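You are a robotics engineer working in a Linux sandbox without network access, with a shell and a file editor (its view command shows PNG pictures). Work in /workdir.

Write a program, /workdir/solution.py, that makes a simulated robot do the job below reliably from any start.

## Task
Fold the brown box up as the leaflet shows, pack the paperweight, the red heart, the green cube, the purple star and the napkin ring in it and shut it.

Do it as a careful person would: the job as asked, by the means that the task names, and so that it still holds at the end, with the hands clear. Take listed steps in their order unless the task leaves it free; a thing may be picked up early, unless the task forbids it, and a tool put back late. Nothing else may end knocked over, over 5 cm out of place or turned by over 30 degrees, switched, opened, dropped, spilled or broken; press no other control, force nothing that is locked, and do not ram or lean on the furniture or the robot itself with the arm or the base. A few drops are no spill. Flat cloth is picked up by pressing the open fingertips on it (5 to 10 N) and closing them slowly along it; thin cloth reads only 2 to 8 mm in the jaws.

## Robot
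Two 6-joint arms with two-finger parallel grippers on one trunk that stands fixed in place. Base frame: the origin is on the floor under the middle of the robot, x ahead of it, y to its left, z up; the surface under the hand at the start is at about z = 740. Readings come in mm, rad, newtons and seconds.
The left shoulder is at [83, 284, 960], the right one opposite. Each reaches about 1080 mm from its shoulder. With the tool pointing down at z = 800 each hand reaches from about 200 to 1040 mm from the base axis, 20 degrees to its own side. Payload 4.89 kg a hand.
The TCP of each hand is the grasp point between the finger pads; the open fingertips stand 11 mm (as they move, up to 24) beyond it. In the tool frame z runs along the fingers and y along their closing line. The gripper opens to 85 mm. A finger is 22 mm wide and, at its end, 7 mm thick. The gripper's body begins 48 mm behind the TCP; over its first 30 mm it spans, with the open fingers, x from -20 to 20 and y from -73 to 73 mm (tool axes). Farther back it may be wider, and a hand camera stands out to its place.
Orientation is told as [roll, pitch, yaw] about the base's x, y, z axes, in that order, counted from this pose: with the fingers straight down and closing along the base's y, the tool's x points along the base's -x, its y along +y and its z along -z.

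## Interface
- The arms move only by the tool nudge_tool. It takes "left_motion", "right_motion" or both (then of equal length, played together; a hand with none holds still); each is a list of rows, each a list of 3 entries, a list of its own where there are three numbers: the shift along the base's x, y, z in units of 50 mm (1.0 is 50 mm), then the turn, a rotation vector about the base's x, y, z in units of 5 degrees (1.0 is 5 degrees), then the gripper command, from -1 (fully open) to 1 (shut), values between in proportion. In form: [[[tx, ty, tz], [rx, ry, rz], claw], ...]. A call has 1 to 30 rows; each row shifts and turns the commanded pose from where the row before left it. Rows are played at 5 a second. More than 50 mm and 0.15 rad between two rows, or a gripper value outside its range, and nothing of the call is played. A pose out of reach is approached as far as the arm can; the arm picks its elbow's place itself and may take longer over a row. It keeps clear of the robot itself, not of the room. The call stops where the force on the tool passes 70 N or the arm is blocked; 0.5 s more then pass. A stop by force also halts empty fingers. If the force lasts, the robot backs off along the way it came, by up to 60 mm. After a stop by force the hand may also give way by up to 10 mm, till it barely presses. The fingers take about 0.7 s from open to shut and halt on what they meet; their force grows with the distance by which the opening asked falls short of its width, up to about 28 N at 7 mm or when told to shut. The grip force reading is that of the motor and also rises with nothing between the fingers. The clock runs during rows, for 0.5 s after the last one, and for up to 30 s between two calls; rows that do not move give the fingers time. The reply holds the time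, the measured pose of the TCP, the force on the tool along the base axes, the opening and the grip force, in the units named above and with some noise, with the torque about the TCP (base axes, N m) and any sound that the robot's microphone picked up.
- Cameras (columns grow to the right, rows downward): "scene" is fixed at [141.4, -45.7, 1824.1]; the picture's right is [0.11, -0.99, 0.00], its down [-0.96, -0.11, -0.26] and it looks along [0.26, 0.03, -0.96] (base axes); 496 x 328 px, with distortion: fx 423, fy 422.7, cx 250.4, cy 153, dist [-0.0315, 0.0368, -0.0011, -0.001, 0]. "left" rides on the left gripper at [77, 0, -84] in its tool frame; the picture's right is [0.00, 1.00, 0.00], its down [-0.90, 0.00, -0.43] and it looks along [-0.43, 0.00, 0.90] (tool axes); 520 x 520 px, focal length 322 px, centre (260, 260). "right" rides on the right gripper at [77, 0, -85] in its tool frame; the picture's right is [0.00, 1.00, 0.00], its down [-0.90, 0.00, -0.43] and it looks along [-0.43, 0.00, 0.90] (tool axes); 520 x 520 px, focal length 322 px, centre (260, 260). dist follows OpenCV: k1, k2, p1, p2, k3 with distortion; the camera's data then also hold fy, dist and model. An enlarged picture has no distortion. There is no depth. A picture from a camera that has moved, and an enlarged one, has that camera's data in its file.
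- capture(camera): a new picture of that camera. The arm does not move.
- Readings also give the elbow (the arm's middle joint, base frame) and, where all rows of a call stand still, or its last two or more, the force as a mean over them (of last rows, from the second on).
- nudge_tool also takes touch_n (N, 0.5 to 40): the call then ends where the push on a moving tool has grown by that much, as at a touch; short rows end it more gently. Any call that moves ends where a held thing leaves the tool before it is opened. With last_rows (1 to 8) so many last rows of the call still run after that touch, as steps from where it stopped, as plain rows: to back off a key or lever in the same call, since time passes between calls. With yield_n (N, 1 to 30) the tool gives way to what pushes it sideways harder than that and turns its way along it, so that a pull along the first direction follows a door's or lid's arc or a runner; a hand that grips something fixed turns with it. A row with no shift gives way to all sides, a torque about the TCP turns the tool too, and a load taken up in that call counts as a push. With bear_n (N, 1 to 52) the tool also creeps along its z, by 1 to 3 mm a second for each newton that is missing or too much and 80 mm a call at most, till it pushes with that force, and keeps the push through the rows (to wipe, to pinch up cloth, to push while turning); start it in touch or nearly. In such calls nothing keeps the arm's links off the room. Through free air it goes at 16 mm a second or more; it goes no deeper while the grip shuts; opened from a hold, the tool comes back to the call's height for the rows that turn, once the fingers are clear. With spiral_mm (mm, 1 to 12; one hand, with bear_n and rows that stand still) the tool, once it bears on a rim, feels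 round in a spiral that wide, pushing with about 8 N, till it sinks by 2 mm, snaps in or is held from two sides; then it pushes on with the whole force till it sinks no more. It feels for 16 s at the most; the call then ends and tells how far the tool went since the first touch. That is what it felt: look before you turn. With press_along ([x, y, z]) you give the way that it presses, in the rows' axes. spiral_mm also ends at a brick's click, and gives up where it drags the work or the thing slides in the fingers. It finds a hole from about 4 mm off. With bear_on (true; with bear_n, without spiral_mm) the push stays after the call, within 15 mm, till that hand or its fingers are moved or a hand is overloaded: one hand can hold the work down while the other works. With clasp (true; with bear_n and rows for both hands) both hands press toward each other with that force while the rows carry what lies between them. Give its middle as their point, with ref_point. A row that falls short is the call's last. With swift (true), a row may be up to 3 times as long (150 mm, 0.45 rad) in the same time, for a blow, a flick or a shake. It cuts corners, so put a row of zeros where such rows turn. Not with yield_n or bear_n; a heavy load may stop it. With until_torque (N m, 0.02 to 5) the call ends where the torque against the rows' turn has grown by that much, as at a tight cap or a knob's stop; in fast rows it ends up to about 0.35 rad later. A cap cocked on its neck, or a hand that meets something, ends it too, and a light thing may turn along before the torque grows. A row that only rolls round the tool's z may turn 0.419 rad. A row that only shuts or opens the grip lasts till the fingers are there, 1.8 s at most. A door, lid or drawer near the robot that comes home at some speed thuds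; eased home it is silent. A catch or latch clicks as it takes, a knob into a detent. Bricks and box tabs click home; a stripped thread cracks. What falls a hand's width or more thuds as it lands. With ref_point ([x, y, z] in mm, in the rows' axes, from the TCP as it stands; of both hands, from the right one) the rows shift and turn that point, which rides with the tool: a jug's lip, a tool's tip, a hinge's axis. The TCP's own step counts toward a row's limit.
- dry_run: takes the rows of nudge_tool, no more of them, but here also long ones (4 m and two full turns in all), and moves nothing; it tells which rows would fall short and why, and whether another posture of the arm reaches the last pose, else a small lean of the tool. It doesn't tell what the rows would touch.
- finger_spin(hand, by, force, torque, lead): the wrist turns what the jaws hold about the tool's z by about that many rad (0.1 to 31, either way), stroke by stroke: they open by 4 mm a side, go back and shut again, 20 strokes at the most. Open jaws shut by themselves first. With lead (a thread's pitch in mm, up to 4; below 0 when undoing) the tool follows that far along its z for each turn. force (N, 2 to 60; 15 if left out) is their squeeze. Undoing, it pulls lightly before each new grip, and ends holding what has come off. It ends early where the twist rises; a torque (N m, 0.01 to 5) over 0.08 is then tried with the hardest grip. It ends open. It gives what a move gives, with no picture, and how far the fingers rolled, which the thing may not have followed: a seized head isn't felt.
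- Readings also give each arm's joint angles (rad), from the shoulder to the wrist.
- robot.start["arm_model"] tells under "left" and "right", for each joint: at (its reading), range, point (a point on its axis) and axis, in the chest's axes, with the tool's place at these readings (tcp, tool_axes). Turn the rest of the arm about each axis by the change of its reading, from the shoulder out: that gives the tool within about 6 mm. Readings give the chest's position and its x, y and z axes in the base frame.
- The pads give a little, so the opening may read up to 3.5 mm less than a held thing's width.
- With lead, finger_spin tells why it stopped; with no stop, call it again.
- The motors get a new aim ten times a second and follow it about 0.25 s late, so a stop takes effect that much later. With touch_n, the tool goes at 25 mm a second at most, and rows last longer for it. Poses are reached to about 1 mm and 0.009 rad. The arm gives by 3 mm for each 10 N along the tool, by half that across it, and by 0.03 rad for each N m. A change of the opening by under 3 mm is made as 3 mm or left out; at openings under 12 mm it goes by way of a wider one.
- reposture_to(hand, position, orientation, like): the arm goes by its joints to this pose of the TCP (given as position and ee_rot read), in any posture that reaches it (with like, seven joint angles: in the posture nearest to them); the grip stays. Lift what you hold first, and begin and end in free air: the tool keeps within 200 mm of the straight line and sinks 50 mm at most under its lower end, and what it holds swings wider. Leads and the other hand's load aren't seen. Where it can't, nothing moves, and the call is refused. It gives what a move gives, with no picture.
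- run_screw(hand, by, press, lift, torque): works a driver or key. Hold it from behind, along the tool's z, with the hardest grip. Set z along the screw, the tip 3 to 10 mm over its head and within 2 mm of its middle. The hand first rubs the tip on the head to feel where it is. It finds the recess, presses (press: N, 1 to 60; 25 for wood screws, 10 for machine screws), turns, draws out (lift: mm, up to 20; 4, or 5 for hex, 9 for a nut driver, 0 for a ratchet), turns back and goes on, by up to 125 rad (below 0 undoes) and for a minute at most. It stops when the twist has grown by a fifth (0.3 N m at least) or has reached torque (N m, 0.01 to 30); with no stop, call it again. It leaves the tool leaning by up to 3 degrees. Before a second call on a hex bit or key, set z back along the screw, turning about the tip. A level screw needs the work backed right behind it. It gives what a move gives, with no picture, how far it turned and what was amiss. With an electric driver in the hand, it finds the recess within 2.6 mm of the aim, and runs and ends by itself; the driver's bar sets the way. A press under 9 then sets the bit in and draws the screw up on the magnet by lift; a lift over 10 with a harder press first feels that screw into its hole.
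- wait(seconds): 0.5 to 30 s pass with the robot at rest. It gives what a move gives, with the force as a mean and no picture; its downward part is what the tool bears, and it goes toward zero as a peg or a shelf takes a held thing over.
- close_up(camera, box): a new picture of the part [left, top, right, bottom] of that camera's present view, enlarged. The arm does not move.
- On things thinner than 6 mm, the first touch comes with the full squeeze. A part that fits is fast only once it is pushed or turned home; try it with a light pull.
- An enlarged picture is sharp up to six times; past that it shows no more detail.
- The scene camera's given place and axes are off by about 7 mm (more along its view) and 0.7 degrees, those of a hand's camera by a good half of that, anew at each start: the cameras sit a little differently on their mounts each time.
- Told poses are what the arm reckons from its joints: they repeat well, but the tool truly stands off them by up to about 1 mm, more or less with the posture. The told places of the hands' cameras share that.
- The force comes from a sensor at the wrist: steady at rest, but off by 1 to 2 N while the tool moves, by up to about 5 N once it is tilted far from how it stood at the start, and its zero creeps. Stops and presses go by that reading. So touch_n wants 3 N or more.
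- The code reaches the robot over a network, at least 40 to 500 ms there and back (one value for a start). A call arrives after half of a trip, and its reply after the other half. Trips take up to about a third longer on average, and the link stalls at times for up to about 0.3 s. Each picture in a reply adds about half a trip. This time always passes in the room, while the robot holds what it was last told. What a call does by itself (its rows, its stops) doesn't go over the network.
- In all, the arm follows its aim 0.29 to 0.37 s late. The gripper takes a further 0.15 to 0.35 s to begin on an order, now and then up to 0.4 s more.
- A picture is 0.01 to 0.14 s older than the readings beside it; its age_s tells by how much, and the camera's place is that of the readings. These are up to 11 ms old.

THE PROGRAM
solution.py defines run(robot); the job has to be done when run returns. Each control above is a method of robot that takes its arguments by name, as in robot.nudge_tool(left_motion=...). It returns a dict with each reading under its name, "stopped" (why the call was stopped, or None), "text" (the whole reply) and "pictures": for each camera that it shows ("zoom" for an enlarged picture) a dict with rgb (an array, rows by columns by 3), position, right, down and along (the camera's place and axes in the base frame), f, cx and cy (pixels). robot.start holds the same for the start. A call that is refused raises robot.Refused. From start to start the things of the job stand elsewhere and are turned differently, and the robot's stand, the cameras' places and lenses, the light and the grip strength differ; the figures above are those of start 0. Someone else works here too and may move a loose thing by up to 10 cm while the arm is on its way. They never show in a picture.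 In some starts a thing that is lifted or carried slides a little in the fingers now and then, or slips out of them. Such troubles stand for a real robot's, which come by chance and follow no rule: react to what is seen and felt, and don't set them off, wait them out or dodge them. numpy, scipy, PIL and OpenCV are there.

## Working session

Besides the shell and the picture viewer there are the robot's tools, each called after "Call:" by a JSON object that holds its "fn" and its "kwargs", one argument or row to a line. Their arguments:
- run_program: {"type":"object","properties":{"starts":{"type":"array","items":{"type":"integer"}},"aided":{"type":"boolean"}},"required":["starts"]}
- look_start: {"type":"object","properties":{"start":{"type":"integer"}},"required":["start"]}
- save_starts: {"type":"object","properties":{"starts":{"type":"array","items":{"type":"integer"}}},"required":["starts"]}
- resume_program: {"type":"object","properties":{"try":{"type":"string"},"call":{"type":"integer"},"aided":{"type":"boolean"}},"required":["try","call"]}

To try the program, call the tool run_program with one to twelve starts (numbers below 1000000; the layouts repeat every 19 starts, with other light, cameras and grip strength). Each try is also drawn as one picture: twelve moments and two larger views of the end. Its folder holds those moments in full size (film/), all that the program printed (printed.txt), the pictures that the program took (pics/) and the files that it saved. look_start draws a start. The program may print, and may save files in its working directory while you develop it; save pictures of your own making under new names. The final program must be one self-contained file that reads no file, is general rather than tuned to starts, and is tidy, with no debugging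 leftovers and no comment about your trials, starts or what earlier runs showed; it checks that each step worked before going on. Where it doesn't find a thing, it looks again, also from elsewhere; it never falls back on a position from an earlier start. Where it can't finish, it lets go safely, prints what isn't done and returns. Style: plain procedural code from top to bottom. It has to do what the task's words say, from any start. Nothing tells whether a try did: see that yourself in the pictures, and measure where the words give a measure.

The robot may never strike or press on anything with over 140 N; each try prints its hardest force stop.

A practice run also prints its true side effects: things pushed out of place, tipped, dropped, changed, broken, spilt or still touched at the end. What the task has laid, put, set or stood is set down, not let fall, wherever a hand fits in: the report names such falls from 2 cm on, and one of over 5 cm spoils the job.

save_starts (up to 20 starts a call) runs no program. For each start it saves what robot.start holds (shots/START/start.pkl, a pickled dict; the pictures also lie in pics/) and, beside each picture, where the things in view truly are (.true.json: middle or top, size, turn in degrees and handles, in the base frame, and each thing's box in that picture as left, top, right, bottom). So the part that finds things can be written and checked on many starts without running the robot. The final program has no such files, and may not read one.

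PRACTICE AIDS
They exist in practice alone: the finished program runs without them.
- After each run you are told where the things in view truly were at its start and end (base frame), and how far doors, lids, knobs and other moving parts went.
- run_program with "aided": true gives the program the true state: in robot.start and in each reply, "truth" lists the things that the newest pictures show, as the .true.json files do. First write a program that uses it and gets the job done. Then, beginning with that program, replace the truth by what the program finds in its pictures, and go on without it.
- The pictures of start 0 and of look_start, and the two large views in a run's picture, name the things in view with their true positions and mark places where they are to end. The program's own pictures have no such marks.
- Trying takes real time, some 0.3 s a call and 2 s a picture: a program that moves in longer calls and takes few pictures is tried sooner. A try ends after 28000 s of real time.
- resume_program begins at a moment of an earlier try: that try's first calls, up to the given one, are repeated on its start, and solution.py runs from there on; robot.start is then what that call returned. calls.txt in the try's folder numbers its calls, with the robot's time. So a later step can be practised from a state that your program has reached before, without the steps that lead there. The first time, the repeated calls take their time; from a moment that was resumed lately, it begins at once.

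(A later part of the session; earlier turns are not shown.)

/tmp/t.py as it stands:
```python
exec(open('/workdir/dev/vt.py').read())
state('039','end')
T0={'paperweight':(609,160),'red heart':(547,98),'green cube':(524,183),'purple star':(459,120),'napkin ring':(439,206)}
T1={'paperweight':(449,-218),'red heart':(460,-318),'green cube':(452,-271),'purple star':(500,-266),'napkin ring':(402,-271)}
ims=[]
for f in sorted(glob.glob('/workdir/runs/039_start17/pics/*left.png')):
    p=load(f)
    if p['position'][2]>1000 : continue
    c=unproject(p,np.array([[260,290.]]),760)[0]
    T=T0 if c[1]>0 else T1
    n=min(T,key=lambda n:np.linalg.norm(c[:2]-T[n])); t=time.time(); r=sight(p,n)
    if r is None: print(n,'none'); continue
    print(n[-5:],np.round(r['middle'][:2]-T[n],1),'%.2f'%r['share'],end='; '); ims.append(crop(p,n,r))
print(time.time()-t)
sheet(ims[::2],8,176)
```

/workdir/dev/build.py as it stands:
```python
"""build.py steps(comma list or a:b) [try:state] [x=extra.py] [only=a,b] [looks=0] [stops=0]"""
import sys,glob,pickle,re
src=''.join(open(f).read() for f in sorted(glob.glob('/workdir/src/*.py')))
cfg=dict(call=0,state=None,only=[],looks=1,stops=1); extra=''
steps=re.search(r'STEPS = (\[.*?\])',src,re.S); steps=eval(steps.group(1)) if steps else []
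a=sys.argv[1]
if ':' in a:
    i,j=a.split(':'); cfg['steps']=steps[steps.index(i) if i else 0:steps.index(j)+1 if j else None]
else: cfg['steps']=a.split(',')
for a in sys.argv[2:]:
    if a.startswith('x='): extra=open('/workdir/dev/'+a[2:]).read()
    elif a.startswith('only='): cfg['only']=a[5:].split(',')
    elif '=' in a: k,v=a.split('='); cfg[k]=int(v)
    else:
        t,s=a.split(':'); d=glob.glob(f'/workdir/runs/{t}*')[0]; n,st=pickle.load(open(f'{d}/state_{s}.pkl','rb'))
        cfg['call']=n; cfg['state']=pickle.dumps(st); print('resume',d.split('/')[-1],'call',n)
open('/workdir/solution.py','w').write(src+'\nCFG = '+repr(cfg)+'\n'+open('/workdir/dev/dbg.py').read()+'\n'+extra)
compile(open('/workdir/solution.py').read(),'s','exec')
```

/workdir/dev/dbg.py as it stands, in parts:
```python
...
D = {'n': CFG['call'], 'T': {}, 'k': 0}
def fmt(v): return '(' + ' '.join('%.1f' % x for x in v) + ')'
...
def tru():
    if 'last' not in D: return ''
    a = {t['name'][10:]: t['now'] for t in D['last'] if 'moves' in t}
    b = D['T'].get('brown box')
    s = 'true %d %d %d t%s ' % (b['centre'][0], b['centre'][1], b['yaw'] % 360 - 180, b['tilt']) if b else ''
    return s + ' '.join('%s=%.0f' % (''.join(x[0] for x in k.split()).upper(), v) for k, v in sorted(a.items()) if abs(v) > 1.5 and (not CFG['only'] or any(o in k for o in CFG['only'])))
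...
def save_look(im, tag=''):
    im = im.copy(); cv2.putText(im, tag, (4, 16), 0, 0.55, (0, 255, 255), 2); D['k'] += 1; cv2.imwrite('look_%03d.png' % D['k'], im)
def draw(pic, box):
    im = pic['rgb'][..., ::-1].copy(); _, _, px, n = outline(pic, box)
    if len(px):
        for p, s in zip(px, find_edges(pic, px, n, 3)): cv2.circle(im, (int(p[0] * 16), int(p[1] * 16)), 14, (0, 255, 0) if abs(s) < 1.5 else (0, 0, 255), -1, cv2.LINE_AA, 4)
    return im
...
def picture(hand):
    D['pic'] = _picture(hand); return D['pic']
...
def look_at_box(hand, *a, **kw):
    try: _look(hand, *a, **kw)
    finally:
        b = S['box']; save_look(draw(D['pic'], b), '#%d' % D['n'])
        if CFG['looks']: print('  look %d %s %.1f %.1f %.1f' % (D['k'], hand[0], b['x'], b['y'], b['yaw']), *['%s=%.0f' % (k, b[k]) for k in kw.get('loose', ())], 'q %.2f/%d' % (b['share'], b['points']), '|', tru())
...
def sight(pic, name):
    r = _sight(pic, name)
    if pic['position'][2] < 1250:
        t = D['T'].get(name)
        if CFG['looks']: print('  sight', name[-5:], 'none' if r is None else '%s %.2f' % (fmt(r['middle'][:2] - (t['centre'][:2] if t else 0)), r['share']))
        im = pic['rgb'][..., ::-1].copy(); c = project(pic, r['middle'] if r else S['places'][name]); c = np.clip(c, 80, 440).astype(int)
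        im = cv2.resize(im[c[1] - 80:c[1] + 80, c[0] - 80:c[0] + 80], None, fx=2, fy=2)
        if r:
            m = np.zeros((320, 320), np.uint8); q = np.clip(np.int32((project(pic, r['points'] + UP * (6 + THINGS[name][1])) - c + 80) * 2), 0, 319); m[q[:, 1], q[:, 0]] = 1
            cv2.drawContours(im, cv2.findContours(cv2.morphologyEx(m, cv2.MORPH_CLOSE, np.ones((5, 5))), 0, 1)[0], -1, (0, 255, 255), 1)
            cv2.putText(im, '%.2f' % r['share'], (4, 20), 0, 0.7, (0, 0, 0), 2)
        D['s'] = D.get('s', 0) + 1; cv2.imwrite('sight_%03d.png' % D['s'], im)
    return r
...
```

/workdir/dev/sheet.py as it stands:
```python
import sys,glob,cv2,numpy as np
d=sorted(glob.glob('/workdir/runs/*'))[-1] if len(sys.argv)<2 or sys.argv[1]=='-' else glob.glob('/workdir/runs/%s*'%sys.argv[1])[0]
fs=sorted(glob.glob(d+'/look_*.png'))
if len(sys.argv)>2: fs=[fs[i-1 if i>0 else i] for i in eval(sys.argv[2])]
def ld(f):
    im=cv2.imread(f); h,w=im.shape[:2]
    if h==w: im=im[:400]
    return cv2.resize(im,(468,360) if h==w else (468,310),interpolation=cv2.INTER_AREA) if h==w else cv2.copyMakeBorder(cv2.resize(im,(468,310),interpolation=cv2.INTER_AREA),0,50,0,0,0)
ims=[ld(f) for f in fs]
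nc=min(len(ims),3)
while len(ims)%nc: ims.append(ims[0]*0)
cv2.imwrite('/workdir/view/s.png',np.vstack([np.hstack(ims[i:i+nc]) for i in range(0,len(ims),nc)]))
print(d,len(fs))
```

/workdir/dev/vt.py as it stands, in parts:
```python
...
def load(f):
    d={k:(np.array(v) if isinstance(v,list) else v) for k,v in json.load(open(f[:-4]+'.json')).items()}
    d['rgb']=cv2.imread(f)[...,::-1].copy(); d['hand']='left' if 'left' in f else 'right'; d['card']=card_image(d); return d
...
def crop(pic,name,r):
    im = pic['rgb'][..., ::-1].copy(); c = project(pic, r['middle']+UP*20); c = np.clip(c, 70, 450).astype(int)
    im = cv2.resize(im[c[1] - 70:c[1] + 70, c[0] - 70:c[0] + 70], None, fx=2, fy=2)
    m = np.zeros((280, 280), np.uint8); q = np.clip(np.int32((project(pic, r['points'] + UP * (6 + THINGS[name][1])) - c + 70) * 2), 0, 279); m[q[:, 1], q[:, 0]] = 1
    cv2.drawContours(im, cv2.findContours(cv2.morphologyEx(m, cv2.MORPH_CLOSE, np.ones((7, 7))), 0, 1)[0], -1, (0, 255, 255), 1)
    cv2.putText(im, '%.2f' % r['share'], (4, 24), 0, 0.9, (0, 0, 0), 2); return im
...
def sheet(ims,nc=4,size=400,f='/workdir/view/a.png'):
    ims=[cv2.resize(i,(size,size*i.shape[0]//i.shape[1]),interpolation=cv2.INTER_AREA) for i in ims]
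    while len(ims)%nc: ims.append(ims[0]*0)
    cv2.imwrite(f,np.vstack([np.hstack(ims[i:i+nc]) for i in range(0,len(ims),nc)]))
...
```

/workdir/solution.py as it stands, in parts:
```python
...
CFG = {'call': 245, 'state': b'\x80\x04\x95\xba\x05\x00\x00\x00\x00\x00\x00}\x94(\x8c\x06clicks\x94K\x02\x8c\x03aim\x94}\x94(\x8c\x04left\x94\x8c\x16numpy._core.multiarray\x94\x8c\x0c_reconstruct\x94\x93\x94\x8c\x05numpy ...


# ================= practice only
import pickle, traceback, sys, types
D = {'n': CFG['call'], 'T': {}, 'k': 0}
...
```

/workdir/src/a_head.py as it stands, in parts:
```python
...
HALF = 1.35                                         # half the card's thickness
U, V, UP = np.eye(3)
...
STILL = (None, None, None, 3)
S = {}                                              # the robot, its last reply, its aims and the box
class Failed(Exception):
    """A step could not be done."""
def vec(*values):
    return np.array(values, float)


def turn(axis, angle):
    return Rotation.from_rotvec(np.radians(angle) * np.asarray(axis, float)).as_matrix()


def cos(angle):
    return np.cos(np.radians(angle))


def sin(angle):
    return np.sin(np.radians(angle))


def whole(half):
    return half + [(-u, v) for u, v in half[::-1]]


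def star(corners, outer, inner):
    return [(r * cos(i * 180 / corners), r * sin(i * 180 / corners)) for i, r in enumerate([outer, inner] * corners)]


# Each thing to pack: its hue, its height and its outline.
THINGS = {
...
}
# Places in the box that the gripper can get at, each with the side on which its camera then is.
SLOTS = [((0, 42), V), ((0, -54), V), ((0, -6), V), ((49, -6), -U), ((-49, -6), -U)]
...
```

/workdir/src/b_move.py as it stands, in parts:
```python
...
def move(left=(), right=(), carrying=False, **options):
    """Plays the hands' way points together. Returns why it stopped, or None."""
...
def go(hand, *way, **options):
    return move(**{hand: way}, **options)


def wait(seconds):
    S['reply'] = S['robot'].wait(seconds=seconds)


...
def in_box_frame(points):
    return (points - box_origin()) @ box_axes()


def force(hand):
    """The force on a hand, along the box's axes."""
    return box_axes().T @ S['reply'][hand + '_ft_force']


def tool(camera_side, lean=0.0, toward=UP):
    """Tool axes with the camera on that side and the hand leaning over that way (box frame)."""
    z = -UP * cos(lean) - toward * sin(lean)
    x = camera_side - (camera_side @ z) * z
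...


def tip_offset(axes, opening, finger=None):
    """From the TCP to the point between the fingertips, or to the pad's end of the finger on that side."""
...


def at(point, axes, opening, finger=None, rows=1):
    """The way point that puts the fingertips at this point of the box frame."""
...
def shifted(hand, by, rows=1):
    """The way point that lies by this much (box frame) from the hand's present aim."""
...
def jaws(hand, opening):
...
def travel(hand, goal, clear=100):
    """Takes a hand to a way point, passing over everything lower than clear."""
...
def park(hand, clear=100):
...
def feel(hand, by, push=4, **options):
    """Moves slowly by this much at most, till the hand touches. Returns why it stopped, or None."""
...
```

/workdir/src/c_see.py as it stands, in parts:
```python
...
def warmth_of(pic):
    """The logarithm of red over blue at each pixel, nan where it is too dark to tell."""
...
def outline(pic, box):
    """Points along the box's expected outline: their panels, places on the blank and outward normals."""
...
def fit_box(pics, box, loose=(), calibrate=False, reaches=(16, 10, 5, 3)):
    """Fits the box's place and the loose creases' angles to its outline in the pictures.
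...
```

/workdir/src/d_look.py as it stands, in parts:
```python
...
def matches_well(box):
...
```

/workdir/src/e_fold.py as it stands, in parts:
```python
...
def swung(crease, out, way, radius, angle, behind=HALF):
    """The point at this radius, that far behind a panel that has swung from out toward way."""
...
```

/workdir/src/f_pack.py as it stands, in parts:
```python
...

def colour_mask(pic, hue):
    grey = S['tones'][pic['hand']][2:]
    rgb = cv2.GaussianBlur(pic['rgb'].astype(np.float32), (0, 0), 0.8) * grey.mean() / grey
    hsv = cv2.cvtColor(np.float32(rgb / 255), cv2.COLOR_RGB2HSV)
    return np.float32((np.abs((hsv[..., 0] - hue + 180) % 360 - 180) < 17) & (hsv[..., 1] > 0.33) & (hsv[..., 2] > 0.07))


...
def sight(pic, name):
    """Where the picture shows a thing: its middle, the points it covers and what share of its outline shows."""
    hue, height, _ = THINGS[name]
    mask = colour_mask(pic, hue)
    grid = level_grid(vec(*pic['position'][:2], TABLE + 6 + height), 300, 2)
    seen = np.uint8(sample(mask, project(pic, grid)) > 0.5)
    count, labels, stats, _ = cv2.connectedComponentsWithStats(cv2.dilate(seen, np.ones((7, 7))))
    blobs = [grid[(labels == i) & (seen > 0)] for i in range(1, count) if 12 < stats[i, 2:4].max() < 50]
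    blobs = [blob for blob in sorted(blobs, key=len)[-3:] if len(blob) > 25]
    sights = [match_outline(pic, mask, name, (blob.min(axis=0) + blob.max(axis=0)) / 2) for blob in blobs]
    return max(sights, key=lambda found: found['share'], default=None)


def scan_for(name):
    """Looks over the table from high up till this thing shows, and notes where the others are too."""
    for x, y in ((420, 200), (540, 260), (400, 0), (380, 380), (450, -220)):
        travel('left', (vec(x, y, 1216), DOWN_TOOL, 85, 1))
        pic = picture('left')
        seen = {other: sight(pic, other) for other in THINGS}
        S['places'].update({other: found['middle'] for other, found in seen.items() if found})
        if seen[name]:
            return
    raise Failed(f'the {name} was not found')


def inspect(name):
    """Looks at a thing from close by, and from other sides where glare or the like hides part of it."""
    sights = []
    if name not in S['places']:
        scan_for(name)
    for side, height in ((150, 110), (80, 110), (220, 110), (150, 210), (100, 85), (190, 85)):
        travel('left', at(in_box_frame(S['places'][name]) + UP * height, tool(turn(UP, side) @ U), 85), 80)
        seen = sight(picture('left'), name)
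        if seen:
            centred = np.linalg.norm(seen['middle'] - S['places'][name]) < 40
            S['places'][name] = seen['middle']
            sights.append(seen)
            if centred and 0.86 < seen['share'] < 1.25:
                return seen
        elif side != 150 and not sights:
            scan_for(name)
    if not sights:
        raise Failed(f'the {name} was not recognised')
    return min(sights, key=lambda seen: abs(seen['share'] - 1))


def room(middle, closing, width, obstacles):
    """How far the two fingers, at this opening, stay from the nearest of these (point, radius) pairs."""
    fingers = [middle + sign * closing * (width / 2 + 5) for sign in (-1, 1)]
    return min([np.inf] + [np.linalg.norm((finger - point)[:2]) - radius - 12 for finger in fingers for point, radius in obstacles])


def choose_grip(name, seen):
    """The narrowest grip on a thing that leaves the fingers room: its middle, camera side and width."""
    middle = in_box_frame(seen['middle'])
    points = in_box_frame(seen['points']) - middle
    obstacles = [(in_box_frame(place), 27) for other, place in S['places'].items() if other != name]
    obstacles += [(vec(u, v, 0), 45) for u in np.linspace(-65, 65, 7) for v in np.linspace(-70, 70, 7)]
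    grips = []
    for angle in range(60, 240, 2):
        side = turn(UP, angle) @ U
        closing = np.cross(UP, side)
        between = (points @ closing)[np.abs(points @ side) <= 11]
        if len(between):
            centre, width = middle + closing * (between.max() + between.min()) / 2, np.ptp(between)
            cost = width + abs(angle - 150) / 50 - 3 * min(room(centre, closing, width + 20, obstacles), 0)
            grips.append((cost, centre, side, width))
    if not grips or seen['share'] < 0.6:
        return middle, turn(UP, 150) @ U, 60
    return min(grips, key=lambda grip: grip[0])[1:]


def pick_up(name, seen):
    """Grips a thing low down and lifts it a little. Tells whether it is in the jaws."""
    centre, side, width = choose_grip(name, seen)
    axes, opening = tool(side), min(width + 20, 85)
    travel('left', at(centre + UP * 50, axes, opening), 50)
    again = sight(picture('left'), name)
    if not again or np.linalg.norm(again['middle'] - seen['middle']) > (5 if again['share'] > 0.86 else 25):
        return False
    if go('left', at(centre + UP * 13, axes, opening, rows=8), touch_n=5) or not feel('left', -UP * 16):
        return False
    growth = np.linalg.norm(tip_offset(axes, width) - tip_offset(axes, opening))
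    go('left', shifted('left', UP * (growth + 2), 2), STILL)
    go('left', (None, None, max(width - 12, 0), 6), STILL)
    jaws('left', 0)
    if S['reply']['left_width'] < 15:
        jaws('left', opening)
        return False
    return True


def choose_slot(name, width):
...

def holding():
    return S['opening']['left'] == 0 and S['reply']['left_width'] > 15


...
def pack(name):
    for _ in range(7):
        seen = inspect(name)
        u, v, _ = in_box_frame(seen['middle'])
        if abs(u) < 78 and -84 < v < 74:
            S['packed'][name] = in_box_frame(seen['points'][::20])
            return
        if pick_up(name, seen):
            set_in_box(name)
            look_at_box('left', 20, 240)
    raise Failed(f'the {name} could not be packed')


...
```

View /workdir/view/a.png

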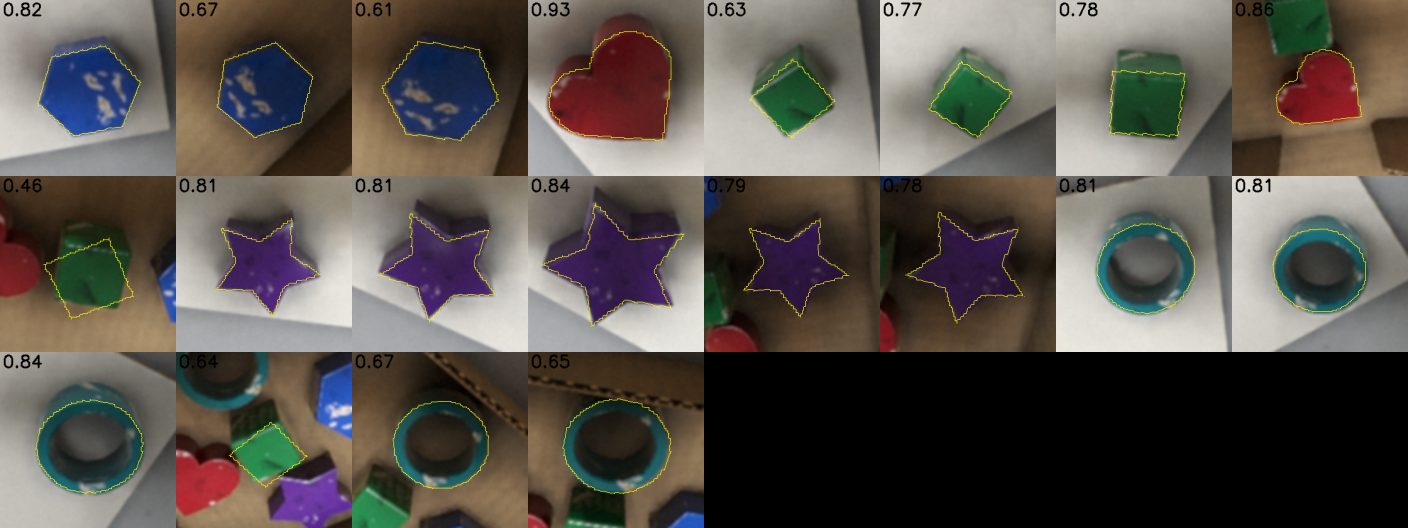

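```bash
cd /workdir; python3 - <<'E'
p='src/a_head.py'; s=open(p).read()
old=s[s.index('# Each thing to pack'):s.index('# Places in the box')]
s=s.replace(old,'''# Each thing to pack: its range of hues, its height and its outline.
THINGS = {
    'paperweight': ((204, 243), 19, star(3, 23.7, 23.7)),
    'red heart': ((335, 373), 18, whole([(0, -24.5)] + [(10 + 13.5 * cos(a), 5 + 13.5 * sin(a)) for a in range(-45, 136, 15)])),
    'green cube': ((90, 161), 28, star(2, 19, 19)),
    'purple star': ((247, 305), 18, star(5, 26.5, 13)),
    'napkin ring': ((163, 202), 22, star(12, 22, 22)),
}
''')
open(p,'w').write(s)
p='src/f_pack.py'; s=open(p).read()
s=s.replace("def colour_mask(pic, hue):","def colour_mask(pic, low, high):").replace("(np.abs((hsv[..., 0] - hue + 180) % 360 - 180) < 17)","((hsv[..., 0] - low) % 360 < high - low)")
s=s.replace("    hue, height, _ = THINGS[name]\n    mask = colour_mask(pic, hue)","    hues, height, _ = THINGS[name]\n    mask = colour_mask(pic, *hues)")
open(p,'w').write(s)
E
python3 /tmp/t.py | tr ';' '\n' | grep -v none | awk '{printf "%s %s; ", $1, $NF}'; echo
cat > /tmp/t2.py <<'E'
exec(open('/workdir/dev/vt.py').read())
ims=[]
for i in range(19):
    S['tones']={}
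    p=load(f'/workdir/shots/{i}/pics/000_left.png'); w=warmth_of(p)
    t=np.nanpercentile(w,35); S['tones']={'left':vec(t,t+.45,*np.median(p['rgb'][np.abs(w-t)<.05],axis=0))}
    T={t['name']:t for t in json.load(open(f'/workdir/shots/{i}/pics/000_left.true.json'))['things']}
    o=[]
    for n in THINGS:
        r=sight(p,n)
        if n not in T: o.append('-' if r is None else 'FALSE %.2f'%r['share']); continue
        if r is None: o.append('none'); r=dict(middle=vec(*T[n]['centre'][:2],740),points=vec(*T[n]['centre'][:2],740)[None],share=0); ims.append(crop(p,n,r)); continue
        e=np.linalg.norm(r['middle'][:2]-T[n]['centre'][:2]); o.append('%.0f/%.2f'%(e,r['share']))
        if r['share']<.65 or e>7: ims.append(crop(p,n,r))
    print(i,*o)
sheet(ims,8,176)
E
python3 /tmp/t2.py
```

```text
eight 0.92; eight 0.91; eight 0.80; eight 0.77; eight 0.78; heart 0.90; heart 0.89; heart 0.90; cube 0.77; cube 0.76; cube 0.92; cube 0.77; cube 0.90; cube 0.82; heart 0.91; cube 0.77; cube 0.76; star 0.84; star 0.83; star 0.90; star 0.87; star 0.90; star 0.89; star 0.90; star 0.90; star 0.87; star 0.89; star 0.89; ring 0.85; ring 0.72; ring 0.85; ring 0.87; ring 0.87; ring 0.87; cube 0.84; ring 0.82; ring 0.75; ring 0.81; ring 0.74; 0.10880541801452637 0.10880541801452637; 
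0 none 5/0.75 none 5/0.89 none
1 none 7/0.34 none 3/0.89 12/0.10
2 4/0.90 none 5/0.72 4/0.89 3/0.36
3 6/0.89 none none none none
4 none 6/0.85 6/0.78 5/0.86 5/0.81
5 2/0.85 5/0.88 none 4/0.79 2/0.54
6 none none 2/0.85 none 1/0.17
7 7/0.26 9/0.87 7/0.63 3/0.88 7/0.84
8 11/0.85 16/0.58 none none none
9 1/0.91 4/0.89 2/0.80 none 2/0.78
10 none none none none 4/0.46
11 none 7/0.41 none 4/0.91 3/0.30
12 none 5/0.55 7/0.34 8/0.74 6/0.43
13 10/0.81 14/0.80 9/0.24 14/0.77 12/0.66
14 1/0.89 4/0.77 none 1/0.88 2/0.80
15 3/0.90 3/0.90 none 3/0.90 1/0.56
16 7/0.40 none 6/0.81 5/0.89 5/0.67
17 2/0.87 5/0.90 3/0.76 none 5/0.84
18 none 4/0.62 5/0.83 9/0.89 6/0.77
```

View /workdir/view/a.png

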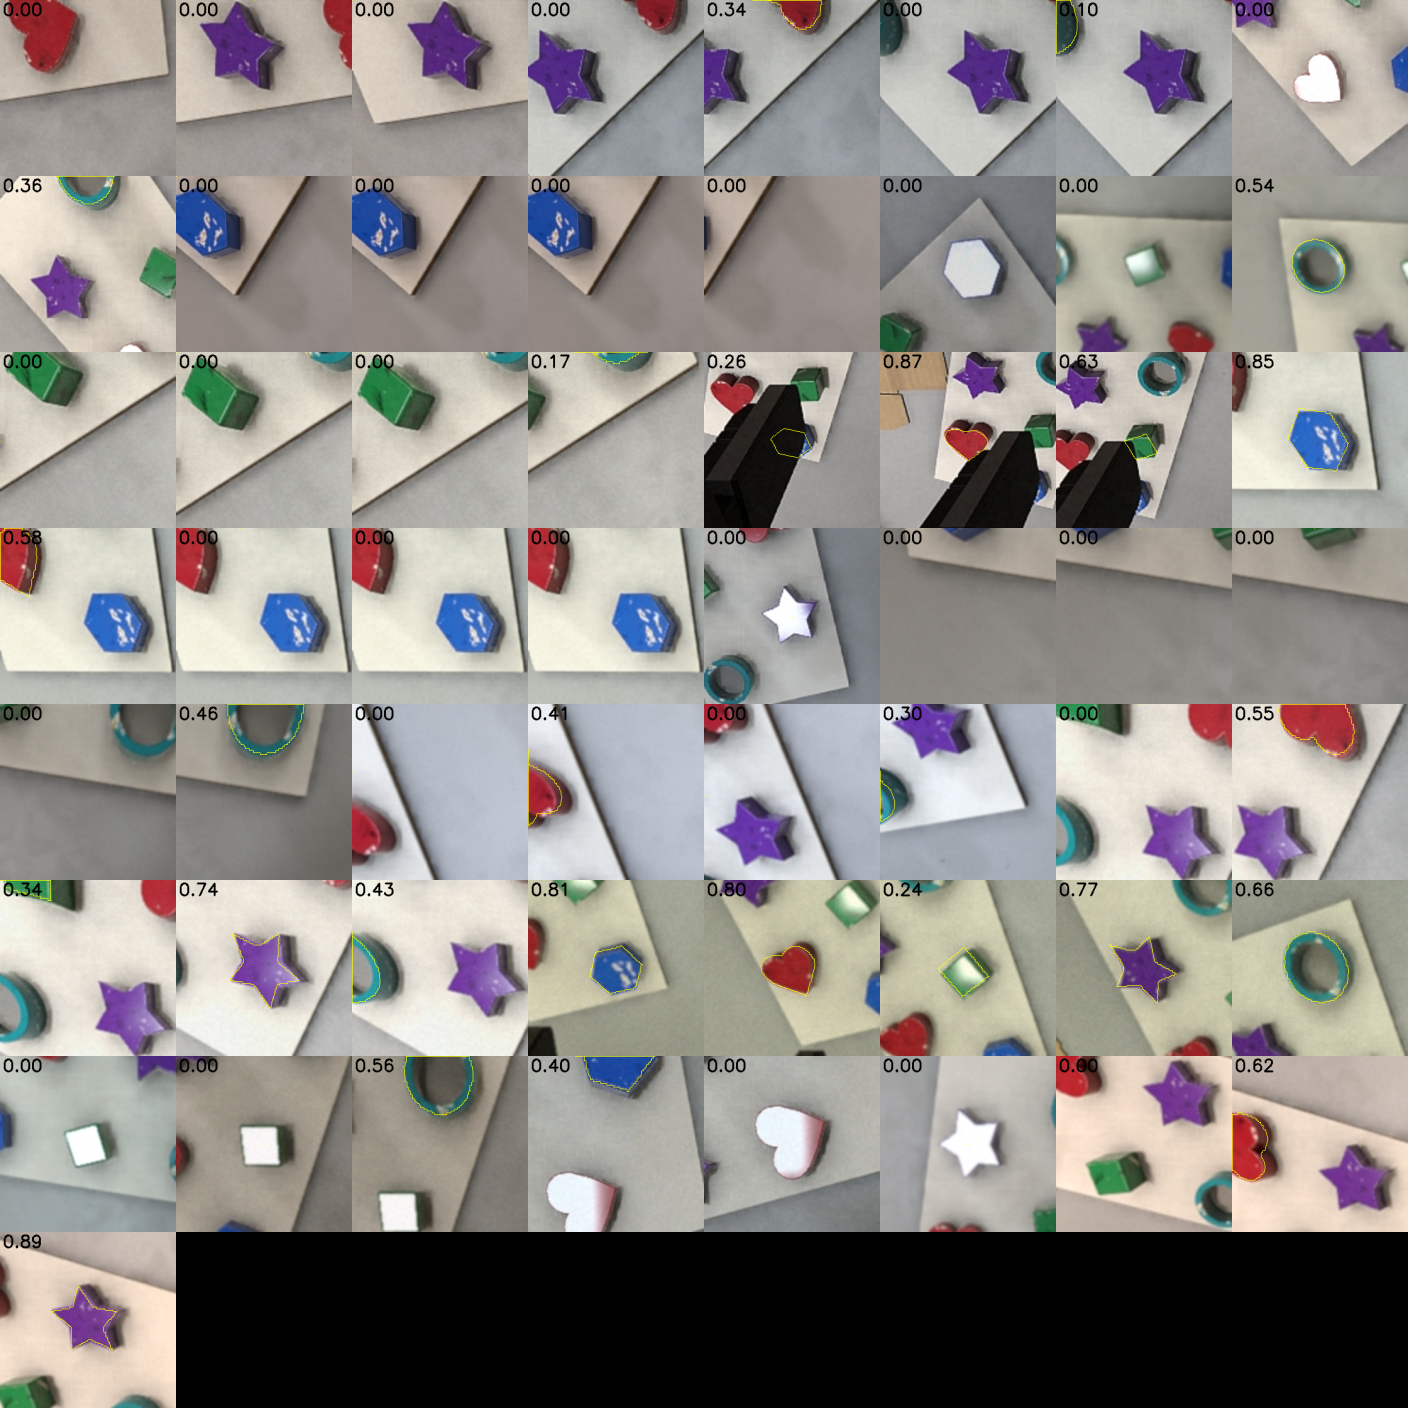

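```bash
cd /workdir; python3 - <<'E'
p='src/f_pack.py'; s=open(p).read()
s=s.replace('''        S['places'].update({other: found['middle'] for other, found in seen.items() if found})
        if seen[name]:
            return''','''        seen = {other: found['middle'] for other, found in seen.items() if found and found['share'] > 0.4}
        S['places'].update(seen)
        if name in seen:
            return''')
old=s[s.index('def inspect'):s.index('def room')]
s=s.replace(old,'''def inspect(name):
    """Looks at a thing from close by, and from other sides where glare or the like hides part of it."""
    sights = []
    for side, height in ((150, 100), (80, 100), (220, 100), (150, 200), (100, 80), (190, 80)):
        if name not in S['places'] or (side > 200 and not sights):
            scan_for(name)
        travel('left', at(in_box_frame(S['places'][name]) + UP * height, tool(turn(UP, side) @ U), 85), 80)
        seen = sight(picture('left'), name)
        if seen and seen['share'] > 0.3:
            centred = np.linalg.norm(seen['middle'] - S['places'][name]) < 40
            S['places'][name] = seen['middle']
            sights.append(seen)
            if centred and seen['share'] > 0.65:
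                return seen
    if not sights:
        raise Failed(f'the {name} was not recognised')
    return max(sights[-3:], key=lambda found: found['share'])


''')
old=s[s.index('def choose_grip'):s.index('def holding')]
s=s.replace(old,'''def choose_grip(name, seen):
    """The narrowest grip on a thing that leaves the fingers room: its middle, camera side and width."""
    middle = in_box_frame(seen['middle'])
    points = in_box_frame(seen['points']) - middle
    obstacles = [(in_box_frame(place), 27) for other, place in S['places'].items() if other != name]
    obstacles += [(vec(u, v, 0), 45) for u in np.linspace(-65, 65, 7) for v in np.linspace(-70, 70, 7)]
    grips = []
    for angle in range(60, 240, 2):
        side = turn(UP, angle) @ U
        closing = np.cross(UP, side)
        between = (points @ closing)[np.abs(points @ side) <= 11]
        centre, width = middle + closing * (between.max() + between.min()) / 2, np.ptp(between)
        cost = width + abs(angle - 150) / 50 - 3 * min(room(centre, closing, width + 20, obstacles), 0)
        grips.append((cost, centre, side, width))
    return min(grips, key=lambda grip: grip[0])[1:]


def pick_up(name, seen, must_see):
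    """Grips a thing low down, unless a last look shows that it has moved. Tells whether it is in the jaws."""
    centre, side, width = choose_grip(name, seen)
    axes, opening = tool(side), width + (20 if seen['share'] > 0.65 else 32)
    travel('left', at(centre + UP * 50, axes, opening), 50)
    again = sight(picture('left'), name)
    if again and again['share'] > 0.55:
        S['places'][name] = again['middle']
        if np.linalg.norm(again['middle'] - seen['middle']) > 6:
            return False
    elif must_see:
        return False
    if go('left', at(centre + UP * 13, axes, opening, rows=8), touch_n=5) or not feel('left', -UP * 16):
        return False
    growth = np.linalg.norm(tip_offset(axes, width) - tip_offset(axes, opening))
    go('left', shifted('left', UP * (growth + 2), 2), STILL)
    go('left', (None, None, width - 12, 6), (None, None, 0, 2), STILL)
    if not holding():
        jaws('left', opening)
    return holding()


def choose_slot(name, width):
    """The first slot that has room for the thing and the fingers, or else the one with the most."""
    obstacles = [(point, 0) for points in S['packed'].values() for point in points]
    radius = np.linalg.norm(THINGS[name][2], axis=1).mean()

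    def spare(slot):
        middle, closing = vec(*slot[0], 0), np.cross(UP, slot[1])
        gaps = [np.linalg.norm(middle - point) - radius for point, _ in obstacles]
        return min(0, room(middle, closing, width + 10, obstacles), *gaps)

    return max(SLOTS, key=spare)


''')
s=s.replace('''    for _ in range(7):
        seen = inspect(name)''','''    for attempt in range(8):
        seen = inspect(name)''').replace("if pick_up(name, seen):","if pick_up(name, seen, must_see=attempt % 2 == 0):")
open(p,'w').write(s)
p='dev/dbg.py'; s=open(p).read()
s=s.replace("if CFG['looks']: print('  sight'","if CFG['looks'] > 1 or not r or r['share'] < 0.65: print('  sight'")
open(p,'w').write(s)
E
cat > src/g_shut.py <<'E'


# ---------------------------------------------------------------- shutting the lid

def on_lid(back, slope, lean, along=75, off=0, opening=85, rows=3):
    """The way point with the front fingertip on the lid's outside, at these angles of back wall and lid."""
    hinge = swung(vec(0, -91.5, HALF), -V, UP, 53.2, back, 0)
    return at(swung(hinge, -V, UP, along, slope, HALF + off), tool(-U, lean, -V), opening, UP, rows)


def before_front(v, z, rows=1):
    return at(vec(0, v, z), tool(-V, 60, V), 0, rows=rows)


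def swing_lid_shut():
    """The right hand swings the lid over; the left one keeps the box from sliding and tucks the flap in."""
    back, slope = S['box']['back'], S['box']['back'] + S['box']['lid']
    travel('left', at(vec(0, 130, 110), tool(-U, 20, V), 0))
    go('left', before_front(130, 110), before_front(110, 40), before_front(98, 40, 3))
    travel('right', on_lid(back, slope, 60, 225, 50, 0), 220)
    go('right', on_lid(back, slope, 60, 125, 45, 0), on_lid(back + 12, slope + 15, 60, 125, 12, 0))
    for angles in ((60, 72, 60, 100), (80, 100, 60), (90, 120, 55), (90, 135, 48), (90, 145, 42), (90, 152, 38), (90, 159, 33)):
        if angles[1] > slope + 15:
            go('right', on_lid(*angles), STILL); dbg('%d' % angles[1])
    go('left', before_front(125, 45), before_front(120, 90), before_front(95, 90), before_front(80, 86, 5), STILL); dbg('flap')
    move(left=[before_front(83, 68, 5), STILL], right=[on_lid(90, 168, 27, rows=5), STILL]); dbg('168')
    go('left', shifted('left', vec(0, 30, 15)))
    go('right', on_lid(90, 175, 20, rows=5), STILL); dbg('175')
    go('right', on_lid(90, 181, 15, rows=5), STILL); dbg('181')
    wait(5)
    go('right', shifted('right', vec(0, -10, 10), 3), shifted('right', vec(0, -20, 110)))
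    go('left', before_front(130, 110), at(vec(0, 130, 110), tool(-U, 20, V), 0))
    park('left')


def shut_lid():
    """Leaflet step 8."""
    look_at_box('left', -20, 280, loose=['back', 'lid'])
    swing_lid_shut()
    S['box'].update({'back': 88, 'lid': 92, 'flap': 88, 'far wing': 90, 'near wing': 90})
    wait(5)
    look_at_box('right', -60, 220, loose=['back', 'lid'])
    park('right')
E
cat >> dev/dbg.py <<'E'
def dbg(tag):
    if CFG['looks'] > 1: S['robot'].capture(camera='right'); print('  ', tag, fmt(force('left')), fmt(force('right')), tru())
E
python3 dev/build.py shut_lid 039:end looks=2 only=lid,back\ wall,flap,wing
```

```text
resume 039_start17 call 414
```

```bash
cd /workdir; tail -2 runs/039_start17/calls.txt | cut -c1-150
```

```text
413 985.5 s nudge_tool
414 985.9 s capture
```

Call:
{"fn": "resume_program", "kwargs": {
  "try": "039_start17",
  "call": 414,
  "aided": true
}}

```text
start 17: the program ran to its end; ended at 1066 s after 41 calls; force stops 0; side effects: none; picture: runs/040_start17/film.png
truly, at the start (base frame, mm): brown box middle [374.0, -252.0, 741.0], turned -159.0 degrees; paperweight middle [609.0, 160.0, 757.0], turned 75.0 degrees; brown box inside top [375.0, -253.0, 743.0], turned -159.0 degrees; red heart middle [547.0, 98.0, 757.0], turned 86.0 degrees; green cube middle [524.0, 183.0, 762.0], turned 97.0 degrees; purple star middle [459.0, 120.0, 757.0], turned 108.0 degrees; napkin ring middle [439.0, 206.0, 759.0], turned 119.0 degrees; box leaflet middle [706.0, -248.0, 873.0], turned -90.0 degrees; small carrying board middle [514.0, 146.0, 744.0], turned 75.0 degrees; brown box left back ear middle [521.0, -322.0, 741.0], turned to 0.0 degrees (shut 90.0, open 0.0); brown box left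 lid wing middle [553.0, -436.0, 741.0], turned to 0.0 degrees (shut 90.0, open 0.0); brown box left side middle [480.0, -212.0, 741.0], turned to 0.0 degrees (shut 90.0, open 0.0); teal t-shirt middle [657.0, 418.0, 786.0], its own corners (two of the hem, then the upper outer ends) [[662.0, 446.0, 786.0], [564.0, 408.0, 741.0], [640.0, 445.0, 741.0], [730.0, 299.0, 741.0]], the middle of its top edge [645.0, 390.0, 747.0], 12% lying open; brown box back wall middle [416.0, -363.0, 741.0], turned to -0.0 degrees (shut 90.0, open 0.0); brown box lid middle [455.0, -468.0, 741.0], turned to 0.0 degrees (shut 90.0, open 0.0); brown box left front ear middle [439.0, -102.0, 741.0], turned to -0.0 degrees (shut 90.0, open 0.0)
truly, at the end (base frame, mm): brown box middle [454.0, -262.0, 741.0], turned -177.0 degrees; paperweight middle [450.0, -216.0, 752.0], turned -27.0 degrees; brown box inside top [454.0, -264.0, 743.0], turned -177.0 degrees; red heart middle [461.0, -316.0, 752.0], turned 49.0 degrees; green cube middle [452.0, -269.0, 757.0], turned 93.0 degrees; purple star middle [501.0, -264.0, 752.0], turned -177.0 degrees; napkin ring middle [402.0, -270.0, 754.0], turned 138.0 degrees; small carrying board middle [514.0, 146.0, 744.0], turned 75.0 degrees; brown box right back ear middle [400.0, -354.0, 769.0], turned to 89.3 degrees (shut 90.0, open 0.0); brown box back wall middle [458.0, -356.0, 768.0], turned to 86.3 degrees (shut 90.0, open 0.0); brown box left back ear middle [516.0, -348.0, 769.0], turned to 89.3 degrees (shut 90.0, open 0.0); brown box lid middle [454.0, -274.0, 816.0], turned to 79.0 degrees (shut 90.0, open 0.0); teal t-shirt middle [657.0, 418.0, 786.0], its own corners (two of the hem, then the upper outer ends) [[662.0, 446.0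, 786.0], [564.0, 408.0, 741.0], [640.0, 445.0, 741.0], [730.0, 299.0, 741.0]], the middle of its top edge [645.0, 390.0, 747.0], 12% lying open
truly, parts that move: brown box left back ear turns from 90 (shut) to 0 (open) degrees: 0 at the start, 0 to 91.2 on the way, 89.3 at the end; brown box left lid wing turns from 90 (shut) to 0 (open) degrees: 0 at the start, 0 to 91.6 on the way, 90.8 at the end; brown box left side turns from 90 (shut) to 0 (open) degrees: 0 at the start, 0 to 89 on the way, 89 at the end; brown box back wall turns from 90 (shut) to 0 (open) degrees: -0 at the start, -0 to 90.5 on the way, 86.3 at the end; brown box lid turns from 90 (shut) to 0 (open) degrees: 0 at the start, -1.4 to 79.1 on the way, 79 at the end; brown box left front ear turns from 90 (shut) to 0 (open) degrees: -0 at the start, -0 to -0 on the way, -0 at the end; brown box wall top turns from 90 (shut) to 0 (open) degrees: 84.4 at the start, 84 to 84.4 on the way, 84 at the end; brown box right lid wing turns from 90 (shut) to 0 (open) degrees: 89.4 at the start, 89.3 to 89.4 on the way, 89.3 at the end
== shut_lid #414 t=986
  look 1 l 451.3 -263.1 2.7 back=32 lid=1 q 0.89/198 | true 453 -263 3 t0 LLW=92 RLW=89
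   72 (-0.7 -3.6 1.6) (-1.5 0.9 -2.9) true 453 -263 3 t0 BW=68 LLW=92 L=3 RLW=89
   100 (-0.5 -3.6 1.3) (-1.5 0.6 -2.5) true 453 -263 3 t0 BW=90 L=5 RLW=89
   120 (-0.6 -2.0 1.7) (-0.7 -1.2 -2.4) true 453 -262 3 t0 BW=90 L=28 RLW=89
   135 (-0.7 -2.0 2.0) (-1.7 -1.1 -1.4) true 453 -262 3 t0 BW=90 L=44 RLW=89
   145 (-0.5 -2.1 2.1) (-0.4 -1.4 -1.2) true 452 -262 3 t0 BW=90 L=54 RLW=89
   152 (-0.7 -2.5 1.7) (0.2 -1.4 -0.2) true 453 -263 3 t0 BW=90 L=61 RLW=89
   159 (-0.6 -2.7 1.9) (-0.6 -0.9 0.0) true 453 -263 3 t0 BW=90 L=68 RLW=89
   flap (-0.9 -0.6 1.8) (-0.2 -2.9 0.8) true 453 -263 3 t0 BW=88 L=70 RLW=89
   168 (-0.7 -2.5 3.2) (-1.8 -2.5 6.3) true 453 -263 3 t0 BW=86 L=79 RLW=89
   #440 stopped in row 1 (right hand): the held thing left the tool; t
   175 (-0.9 -4.1 1.4) (-5.0 -0.2 20.4) true 453 -262 3 t0 BW=86 L=79 RLW=89
   181 (-0.4 -4.0 1.7) (-7.4 -0.1 37.2) true 453 -262 3 t0 BW=86 L=79 RLW=89
  look 2 r 452.5 -256.3 3.3 back=79 lid=169 q 0.84/169 | true 454 -262 3 t0 BW=86 LLW=91 L=79 LF=90 RLW=89
== end #455 t=1066
```

```bash
cd /workdir; python3 dev/sheet.py 040; ls runs/040_start17/film | head -20
```

```text
/workdir/runs/040_start17 2
00_600s.png
01_634s.png
02_669s.png
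03_705s.png
04_742s.png
05_783s.png
06_824s.png
07_869s.png
08_915s.png
09_964s.png
10_1016s.png
11_1066s.png
```

View /workdir/view/s.png

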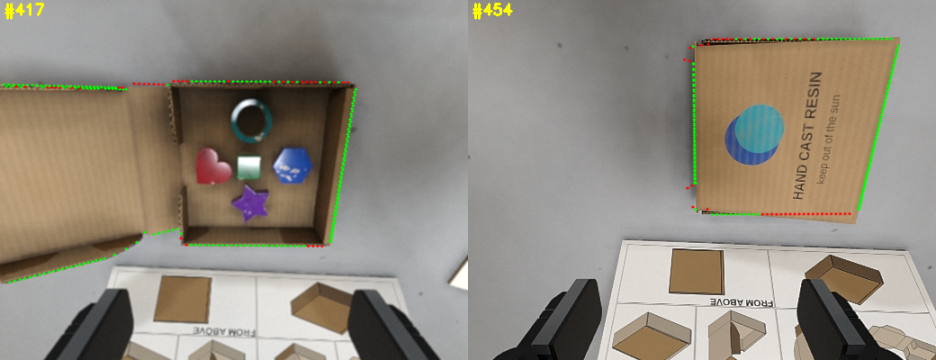

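```bash
cd /workdir; cat > src/g_shut.py <<'E'


# ---------------------------------------------------------------- shutting the lid

def on_lid(back, slope, lean, along=75, off=0, opening=85, rows=3):
    """The way point with the front fingertip on the lid's outside, at these angles of back wall and lid."""
    hinge = swung(vec(0, -91.5, HALF), -V, UP, 53.2, back, 0)
    return at(swung(hinge, -V, UP, along, slope, HALF + off), tool(-U, lean, -V), opening, UP, rows)


def before_front(v, z, rows=1):
    return at(vec(0, v, z), tool(-V, 60, V), 0, rows=rows)


def swing_lid_shut(tuck):
    """The right hand swings the lid over; the left one keeps the box from sliding and tucks the flap in."""
    back, slope = S['box']['back'], S['box']['back'] + S['box']['lid']
    arc = [(60, 72, 60, 100), (80, 100, 60), (90, 120, 55), (90, 135, 48), (90, 145, 42), (90, 152, 38), (90, 159, 33)]
    travel('left', at(vec(0, 160, 110), tool(-U, 20, V), 0), 240)
    go('left', before_front(160, 110), before_front(125, 40), before_front(98 if slope < 140 else 125, 40, 4))
    if slope < 55:
        travel('right', on_lid(back, slope, 60, 225, 50, 0), 220)
        go('right', on_lid(back, slope, 60, 125, 45, 0), on_lid(back + 12, slope + 15, 60, 125, 12, 0))
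    else:
        travel('right', on_lid(back, slope, np.interp(slope, (100, 159), (60, 33)), 100, 70), 240)
    go('right', *[on_lid(*step) for step in arc[:-1] if step[1] > slope + 5], on_lid(*arc[-1]), STILL); dbg('159')
    height = 82 if slope < 159 else 70
    go('left', before_front(128, 45), before_front(125, height), before_front(95, height), before_front(76 - tuck, height, 6), STILL); dbg('flap')
    move(left=[before_front(75 - tuck, 70, 5), before_front(78 - tuck, 69, 4), STILL],
         right=[on_lid(90, 165, 29, rows=5), on_lid(90, 169, 26, rows=4), STILL]); dbg('169')
    go('left', before_front(110, 84, 3), before_front(160, 110), at(vec(0, 160, 110), tool(-U, 20, V), 0))
    if not go('right', on_lid(90, 175, 20, rows=6), touch_n=15):
        dbg('175')
        go('right', on_lid(90, 181, 15, rows=6), STILL); dbg('181')
        wait(5)
    go('right', shifted('right', vec(0, -10, 10), 3), shifted('right', vec(0, -40, 110)))
    park('right', 240)


def look_at_lid():
    """Measures from behind and from the front how far the lid is shut, trying several guesses."""
    pics = []
    for hand, v in (('left', 130), ('right', -110)):
        travel(hand, at(vec(0, v, 280), tool(-U), 85), 240)
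        pics.append(picture(hand))
        park(hand, 240)
    guesses = [(88, 92), (87, 84), (87, 76), (87, 62), (75, 45), (50, 40), (35, 0)]
    fits = [fit_box(pics, dict(S['box'], back=back, lid=lid), ['back', 'lid']) for back, lid in guesses]
    fits = [box for box in fits if matches_well(box) and box['lid'] < 100]
    if not fits:
        raise Failed('the lid was not recognised')
    S['box'] = max(fits, key=lambda box: box['points'] * box['share'])
    dbg_lid(pics, fits)


def shut_lid():
    """Leaflet step 8."""
    look_at_box('left', -20, 280, loose=['back', 'lid'])
    for tuck in (0, 3, 6):
        swing_lid_shut(tuck)
        S['box'].update({'flap': 88, 'far wing': 90, 'near wing': 90})
        wait(5)
        look_at_lid()
        if S['box']['back'] + S['box']['lid'] > 176:
            return
    raise Failed('the lid did not stay shut')
E
cat >> dev/dbg.py <<'E'
def dbg_lid(pics, fits):
    for p in pics: save_look(draw(p, S['box']), '#%d' % D['n'])
    print('  lid fits', ['%.0f/%.0f:%d,%.2f' % (b['back'], b['lid'], b['points'], b['share']) for b in fits], 'front %.2f' % S['box']['shares']['front'], tru())
E
python3 dev/build.py shut_lid 039:end looks=2 only=lid,back\ wall,flap,wing
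```

```text
resume 039_start17 call 414
```

Call:
{"fn": "resume_program", "kwargs": {
  "try": "039_start17",
  "call": 414,
  "aided": true
}}

```text
start 17: the program ran to its end; ended at 1133 s after 60 calls; force stops 0; side effects: none; picture: runs/041_start17/film.png
truly, at the start (base frame, mm): brown box middle [374.0, -252.0, 741.0], turned -159.0 degrees; paperweight middle [609.0, 160.0, 757.0], turned 75.0 degrees; brown box inside top [375.0, -253.0, 743.0], turned -159.0 degrees; red heart middle [547.0, 98.0, 757.0], turned 86.0 degrees; green cube middle [524.0, 183.0, 762.0], turned 97.0 degrees; purple star middle [459.0, 120.0, 757.0], turned 108.0 degrees; napkin ring middle [439.0, 206.0, 759.0], turned 119.0 degrees; box leaflet middle [706.0, -248.0, 873.0], turned -90.0 degrees; small carrying board middle [514.0, 146.0, 744.0], turned 75.0 degrees; brown box left back ear middle [521.0, -322.0, 741.0], turned to 0.0 degrees (shut 90.0, open 0.0); brown box left lid wing middle [553.0, -436.0, 741.0], turned to 0.0 degrees (shut 90.0, open 0.0); brown box left side middle [480.0, -212.0, 741.0], turned to 0.0 degrees (shut 90.0, open 0.0); teal t-shirt middle [657.0, 418.0, 786.0], its own corners (two of the hem, then the upper outer ends) [[662.0, 446.0, 786.0], [564.0, 408.0, 741.0], [640.0, 445.0, 741.0], [730.0, 299.0, 741.0]], the middle of its top edge [645.0, 390.0, 747.0], 12% lying open; brown box back wall middle [416.0, -363.0, 741.0], turned to -0.0 degrees (shut 90.0, open 0.0); brown box lid middle [455.0, -468.0, 741.0], turned to 0.0 degrees (shut 90.0, open 0.0); brown box left front ear middle [439.0, -102.0, 741.0], turned to -0.0 degrees (shut 90.0, open 0.0)
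truly, at the end (base frame, mm): brown box middle [457.0, -328.0, 741.0], turned -177.0 degrees; paperweight middle [460.0, -299.0, 752.0], turned -28.0 degrees; brown box inside top [457.0, -330.0, 743.0], turned -177.0 degrees; red heart middle [465.0, -381.0, 752.0], turned 48.0 degrees; green cube middle [457.0, -337.0, 757.0], turned 77.0 degrees; purple star middle [498.0, -330.0, 752.0], turned -180.0 degrees; napkin ring middle [423.0, -328.0, 754.0], turned 152.0 degrees; brown box lid flap middle [462.0, -422.0, 941.0], turned to -67.8 degrees (shut 90.0, open 0.0); brown box lid middle [463.0, -437.0, 845.0], turned to 85.9 degrees (shut 90.0, open 0.0); brown box right lid wing middle [383.0, -420.0, 841.0], turned to 98.0 degrees (shut 90.0, open 0.0); brown box left lid wing middle [541.0, -412.0, 841.0], turned to 95.6 degrees (shut 90.0, open 0.0); small carrying board middle [514.0, 146.0, 744.0], turned 75.0 degrees; brown box right back ear middle [397.0, -411.0, 773.0], turned to 106.5 degrees (shut 90.0, open 0.0); brown box back wall middle [463.0, -444.0, 753.0], turned to 25.0 degrees (shut 90.0, open 0.0); brown box left back ear middle [525.0, -404.0, 773.0], turned to 107.6 degrees (shut 90.0, open 0.0); brown box right side middle [365.0, -333.0, 768.0], turned to 79.2 degrees (shut 90.0, open 0.0)
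truly, parts that move: brown box left back ear turns from 90 (shut) to 0 (open) degrees: 0 at the start, 0 to 172 on the way, 107.6 at the end; brown box left lid wing turns from 90 (shut) to 0 (open) degrees: 0 at the start, 0 to 158.3 on the way, 95.6 at the end; brown box left side turns from 90 (shut) to 0 (open) degrees: 0 at the start, 0 to 89.2 on the way, 78.9 at the end; brown box back wall turns from 90 (shut) to 0 (open) degrees: -0 at the start, -0 to 90.5 on the way, 25 at the end; brown box lid turns from 90 (shut) to 0 (open) degrees: 0 at the start, -1.4 to 142.9 on the way, 85.9 at the end; brown box left front ear turns from 90 (shut) to 0 (open) degrees: -0 at the start, -0 to 86.7 on the way, 86.7 at the end; brown box right side turns from 90 (shut) to 0 (open) degrees: 89 at the start, 79.2 to 89.2 on the way, 79.2 at the end; brown box right back ear turns from 90 (shut) to 0 (open) degrees: 91 at the start, 88.4 to 172 on the way, 106.5 at the end
== shut_lid #414 t=986
  look 1 l 451.3 -262.9 2.7 back=32 lid=1 q 0.89/197 | true 453 -263 3 t0 LLW=92 LF=61 RLW=89
   159 (-0.7 -2.3 1.7) (-0.6 -1.4 -0.4) true 453 -263 3 t0 BW=90 L=68 LF=61
   flap (0.1 0.3 0.9) (-1.8 -3.9 16.7) true 454 -262 3 t0 BW=85 L=68 LF=100
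   #426 stopped in row 3 (right hand): the held thing left the tool; t
   169 (0.0 0.9 -4.5) (-5.6 -7.6 35.0) true 454 -262 3 t0 BW=85 L=72 LF=93
   175 (-1.0 -1.0 0.8) (0.5 -0.9 0.3) true 453 -263 3 t0 BW=90 LLW=91 L=84 LF=24 RLW=89
   181 (-0.9 -1.0 0.8) (-1.6 -0.9 8.6) true 453 -263 3 t0 BW=90 LLW=91 L=88 LF=15 RLW=89
  lid fits ['85/91:214,0.68', '85/86:259,0.64', '85/86:260,0.65', '48/45:197,0.62'] front 0.95 true 453 -264 3 t0 BW=52 LLW=91 L=55 LF=24 RLW=89
   #449 stopped in row 3 (right hand): the held thing left the tool; t
   159 (-0.8 -3.5 1.8) (-5.6 22.1 55.5) true 456 -297 3 t0 LLW=104 L=126 LF=-140 RLW=104
   flap (-0.8 -3.6 1.5) (-2.4 14.3 40.4) true 457 -301 3 t0 LLW=110 L=127 LF=-140 RLW=110
   169 (-1.0 -4.0 1.3) (-2.7 9.9 48.0) true 457 -302 3 t0 LLW=118 L=128 LF=-140 RLW=119
   175 (-1.0 -0.1 0.8) (2.4 2.0 10.1) true 457 -306 3 t0 BW=37 LLW=146 L=136 LF=-138 RLW=152
   181 (-0.8 -0.1 0.7) (0.3 2.1 6.4) true 457 -306 3 t0 BW=33 LLW=157 L=142 LF=-129 RLW=162
Traceback (most recent call last):
  File "solution.py", line 1088, in run
    globals()[name]()
    ~~~~~~~~~~~~~~~^^
  File "solution.py", line 984, in shut_lid
    look_at_lid()
    ~~~~~~~~~~~^^
  File "solution.py", line 972, in look_at_lid
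    raise Failed('the lid was not recognised')
<run_path>.Failed: the lid was not recognised

#472 {'left': ('(-8.4 464.6 349.0)', '(0.5 0.4 -0.4)'), 'right': ('(-51.2 -334.6 349.3)', '(0.2 -0.3 -0.5)')}
```

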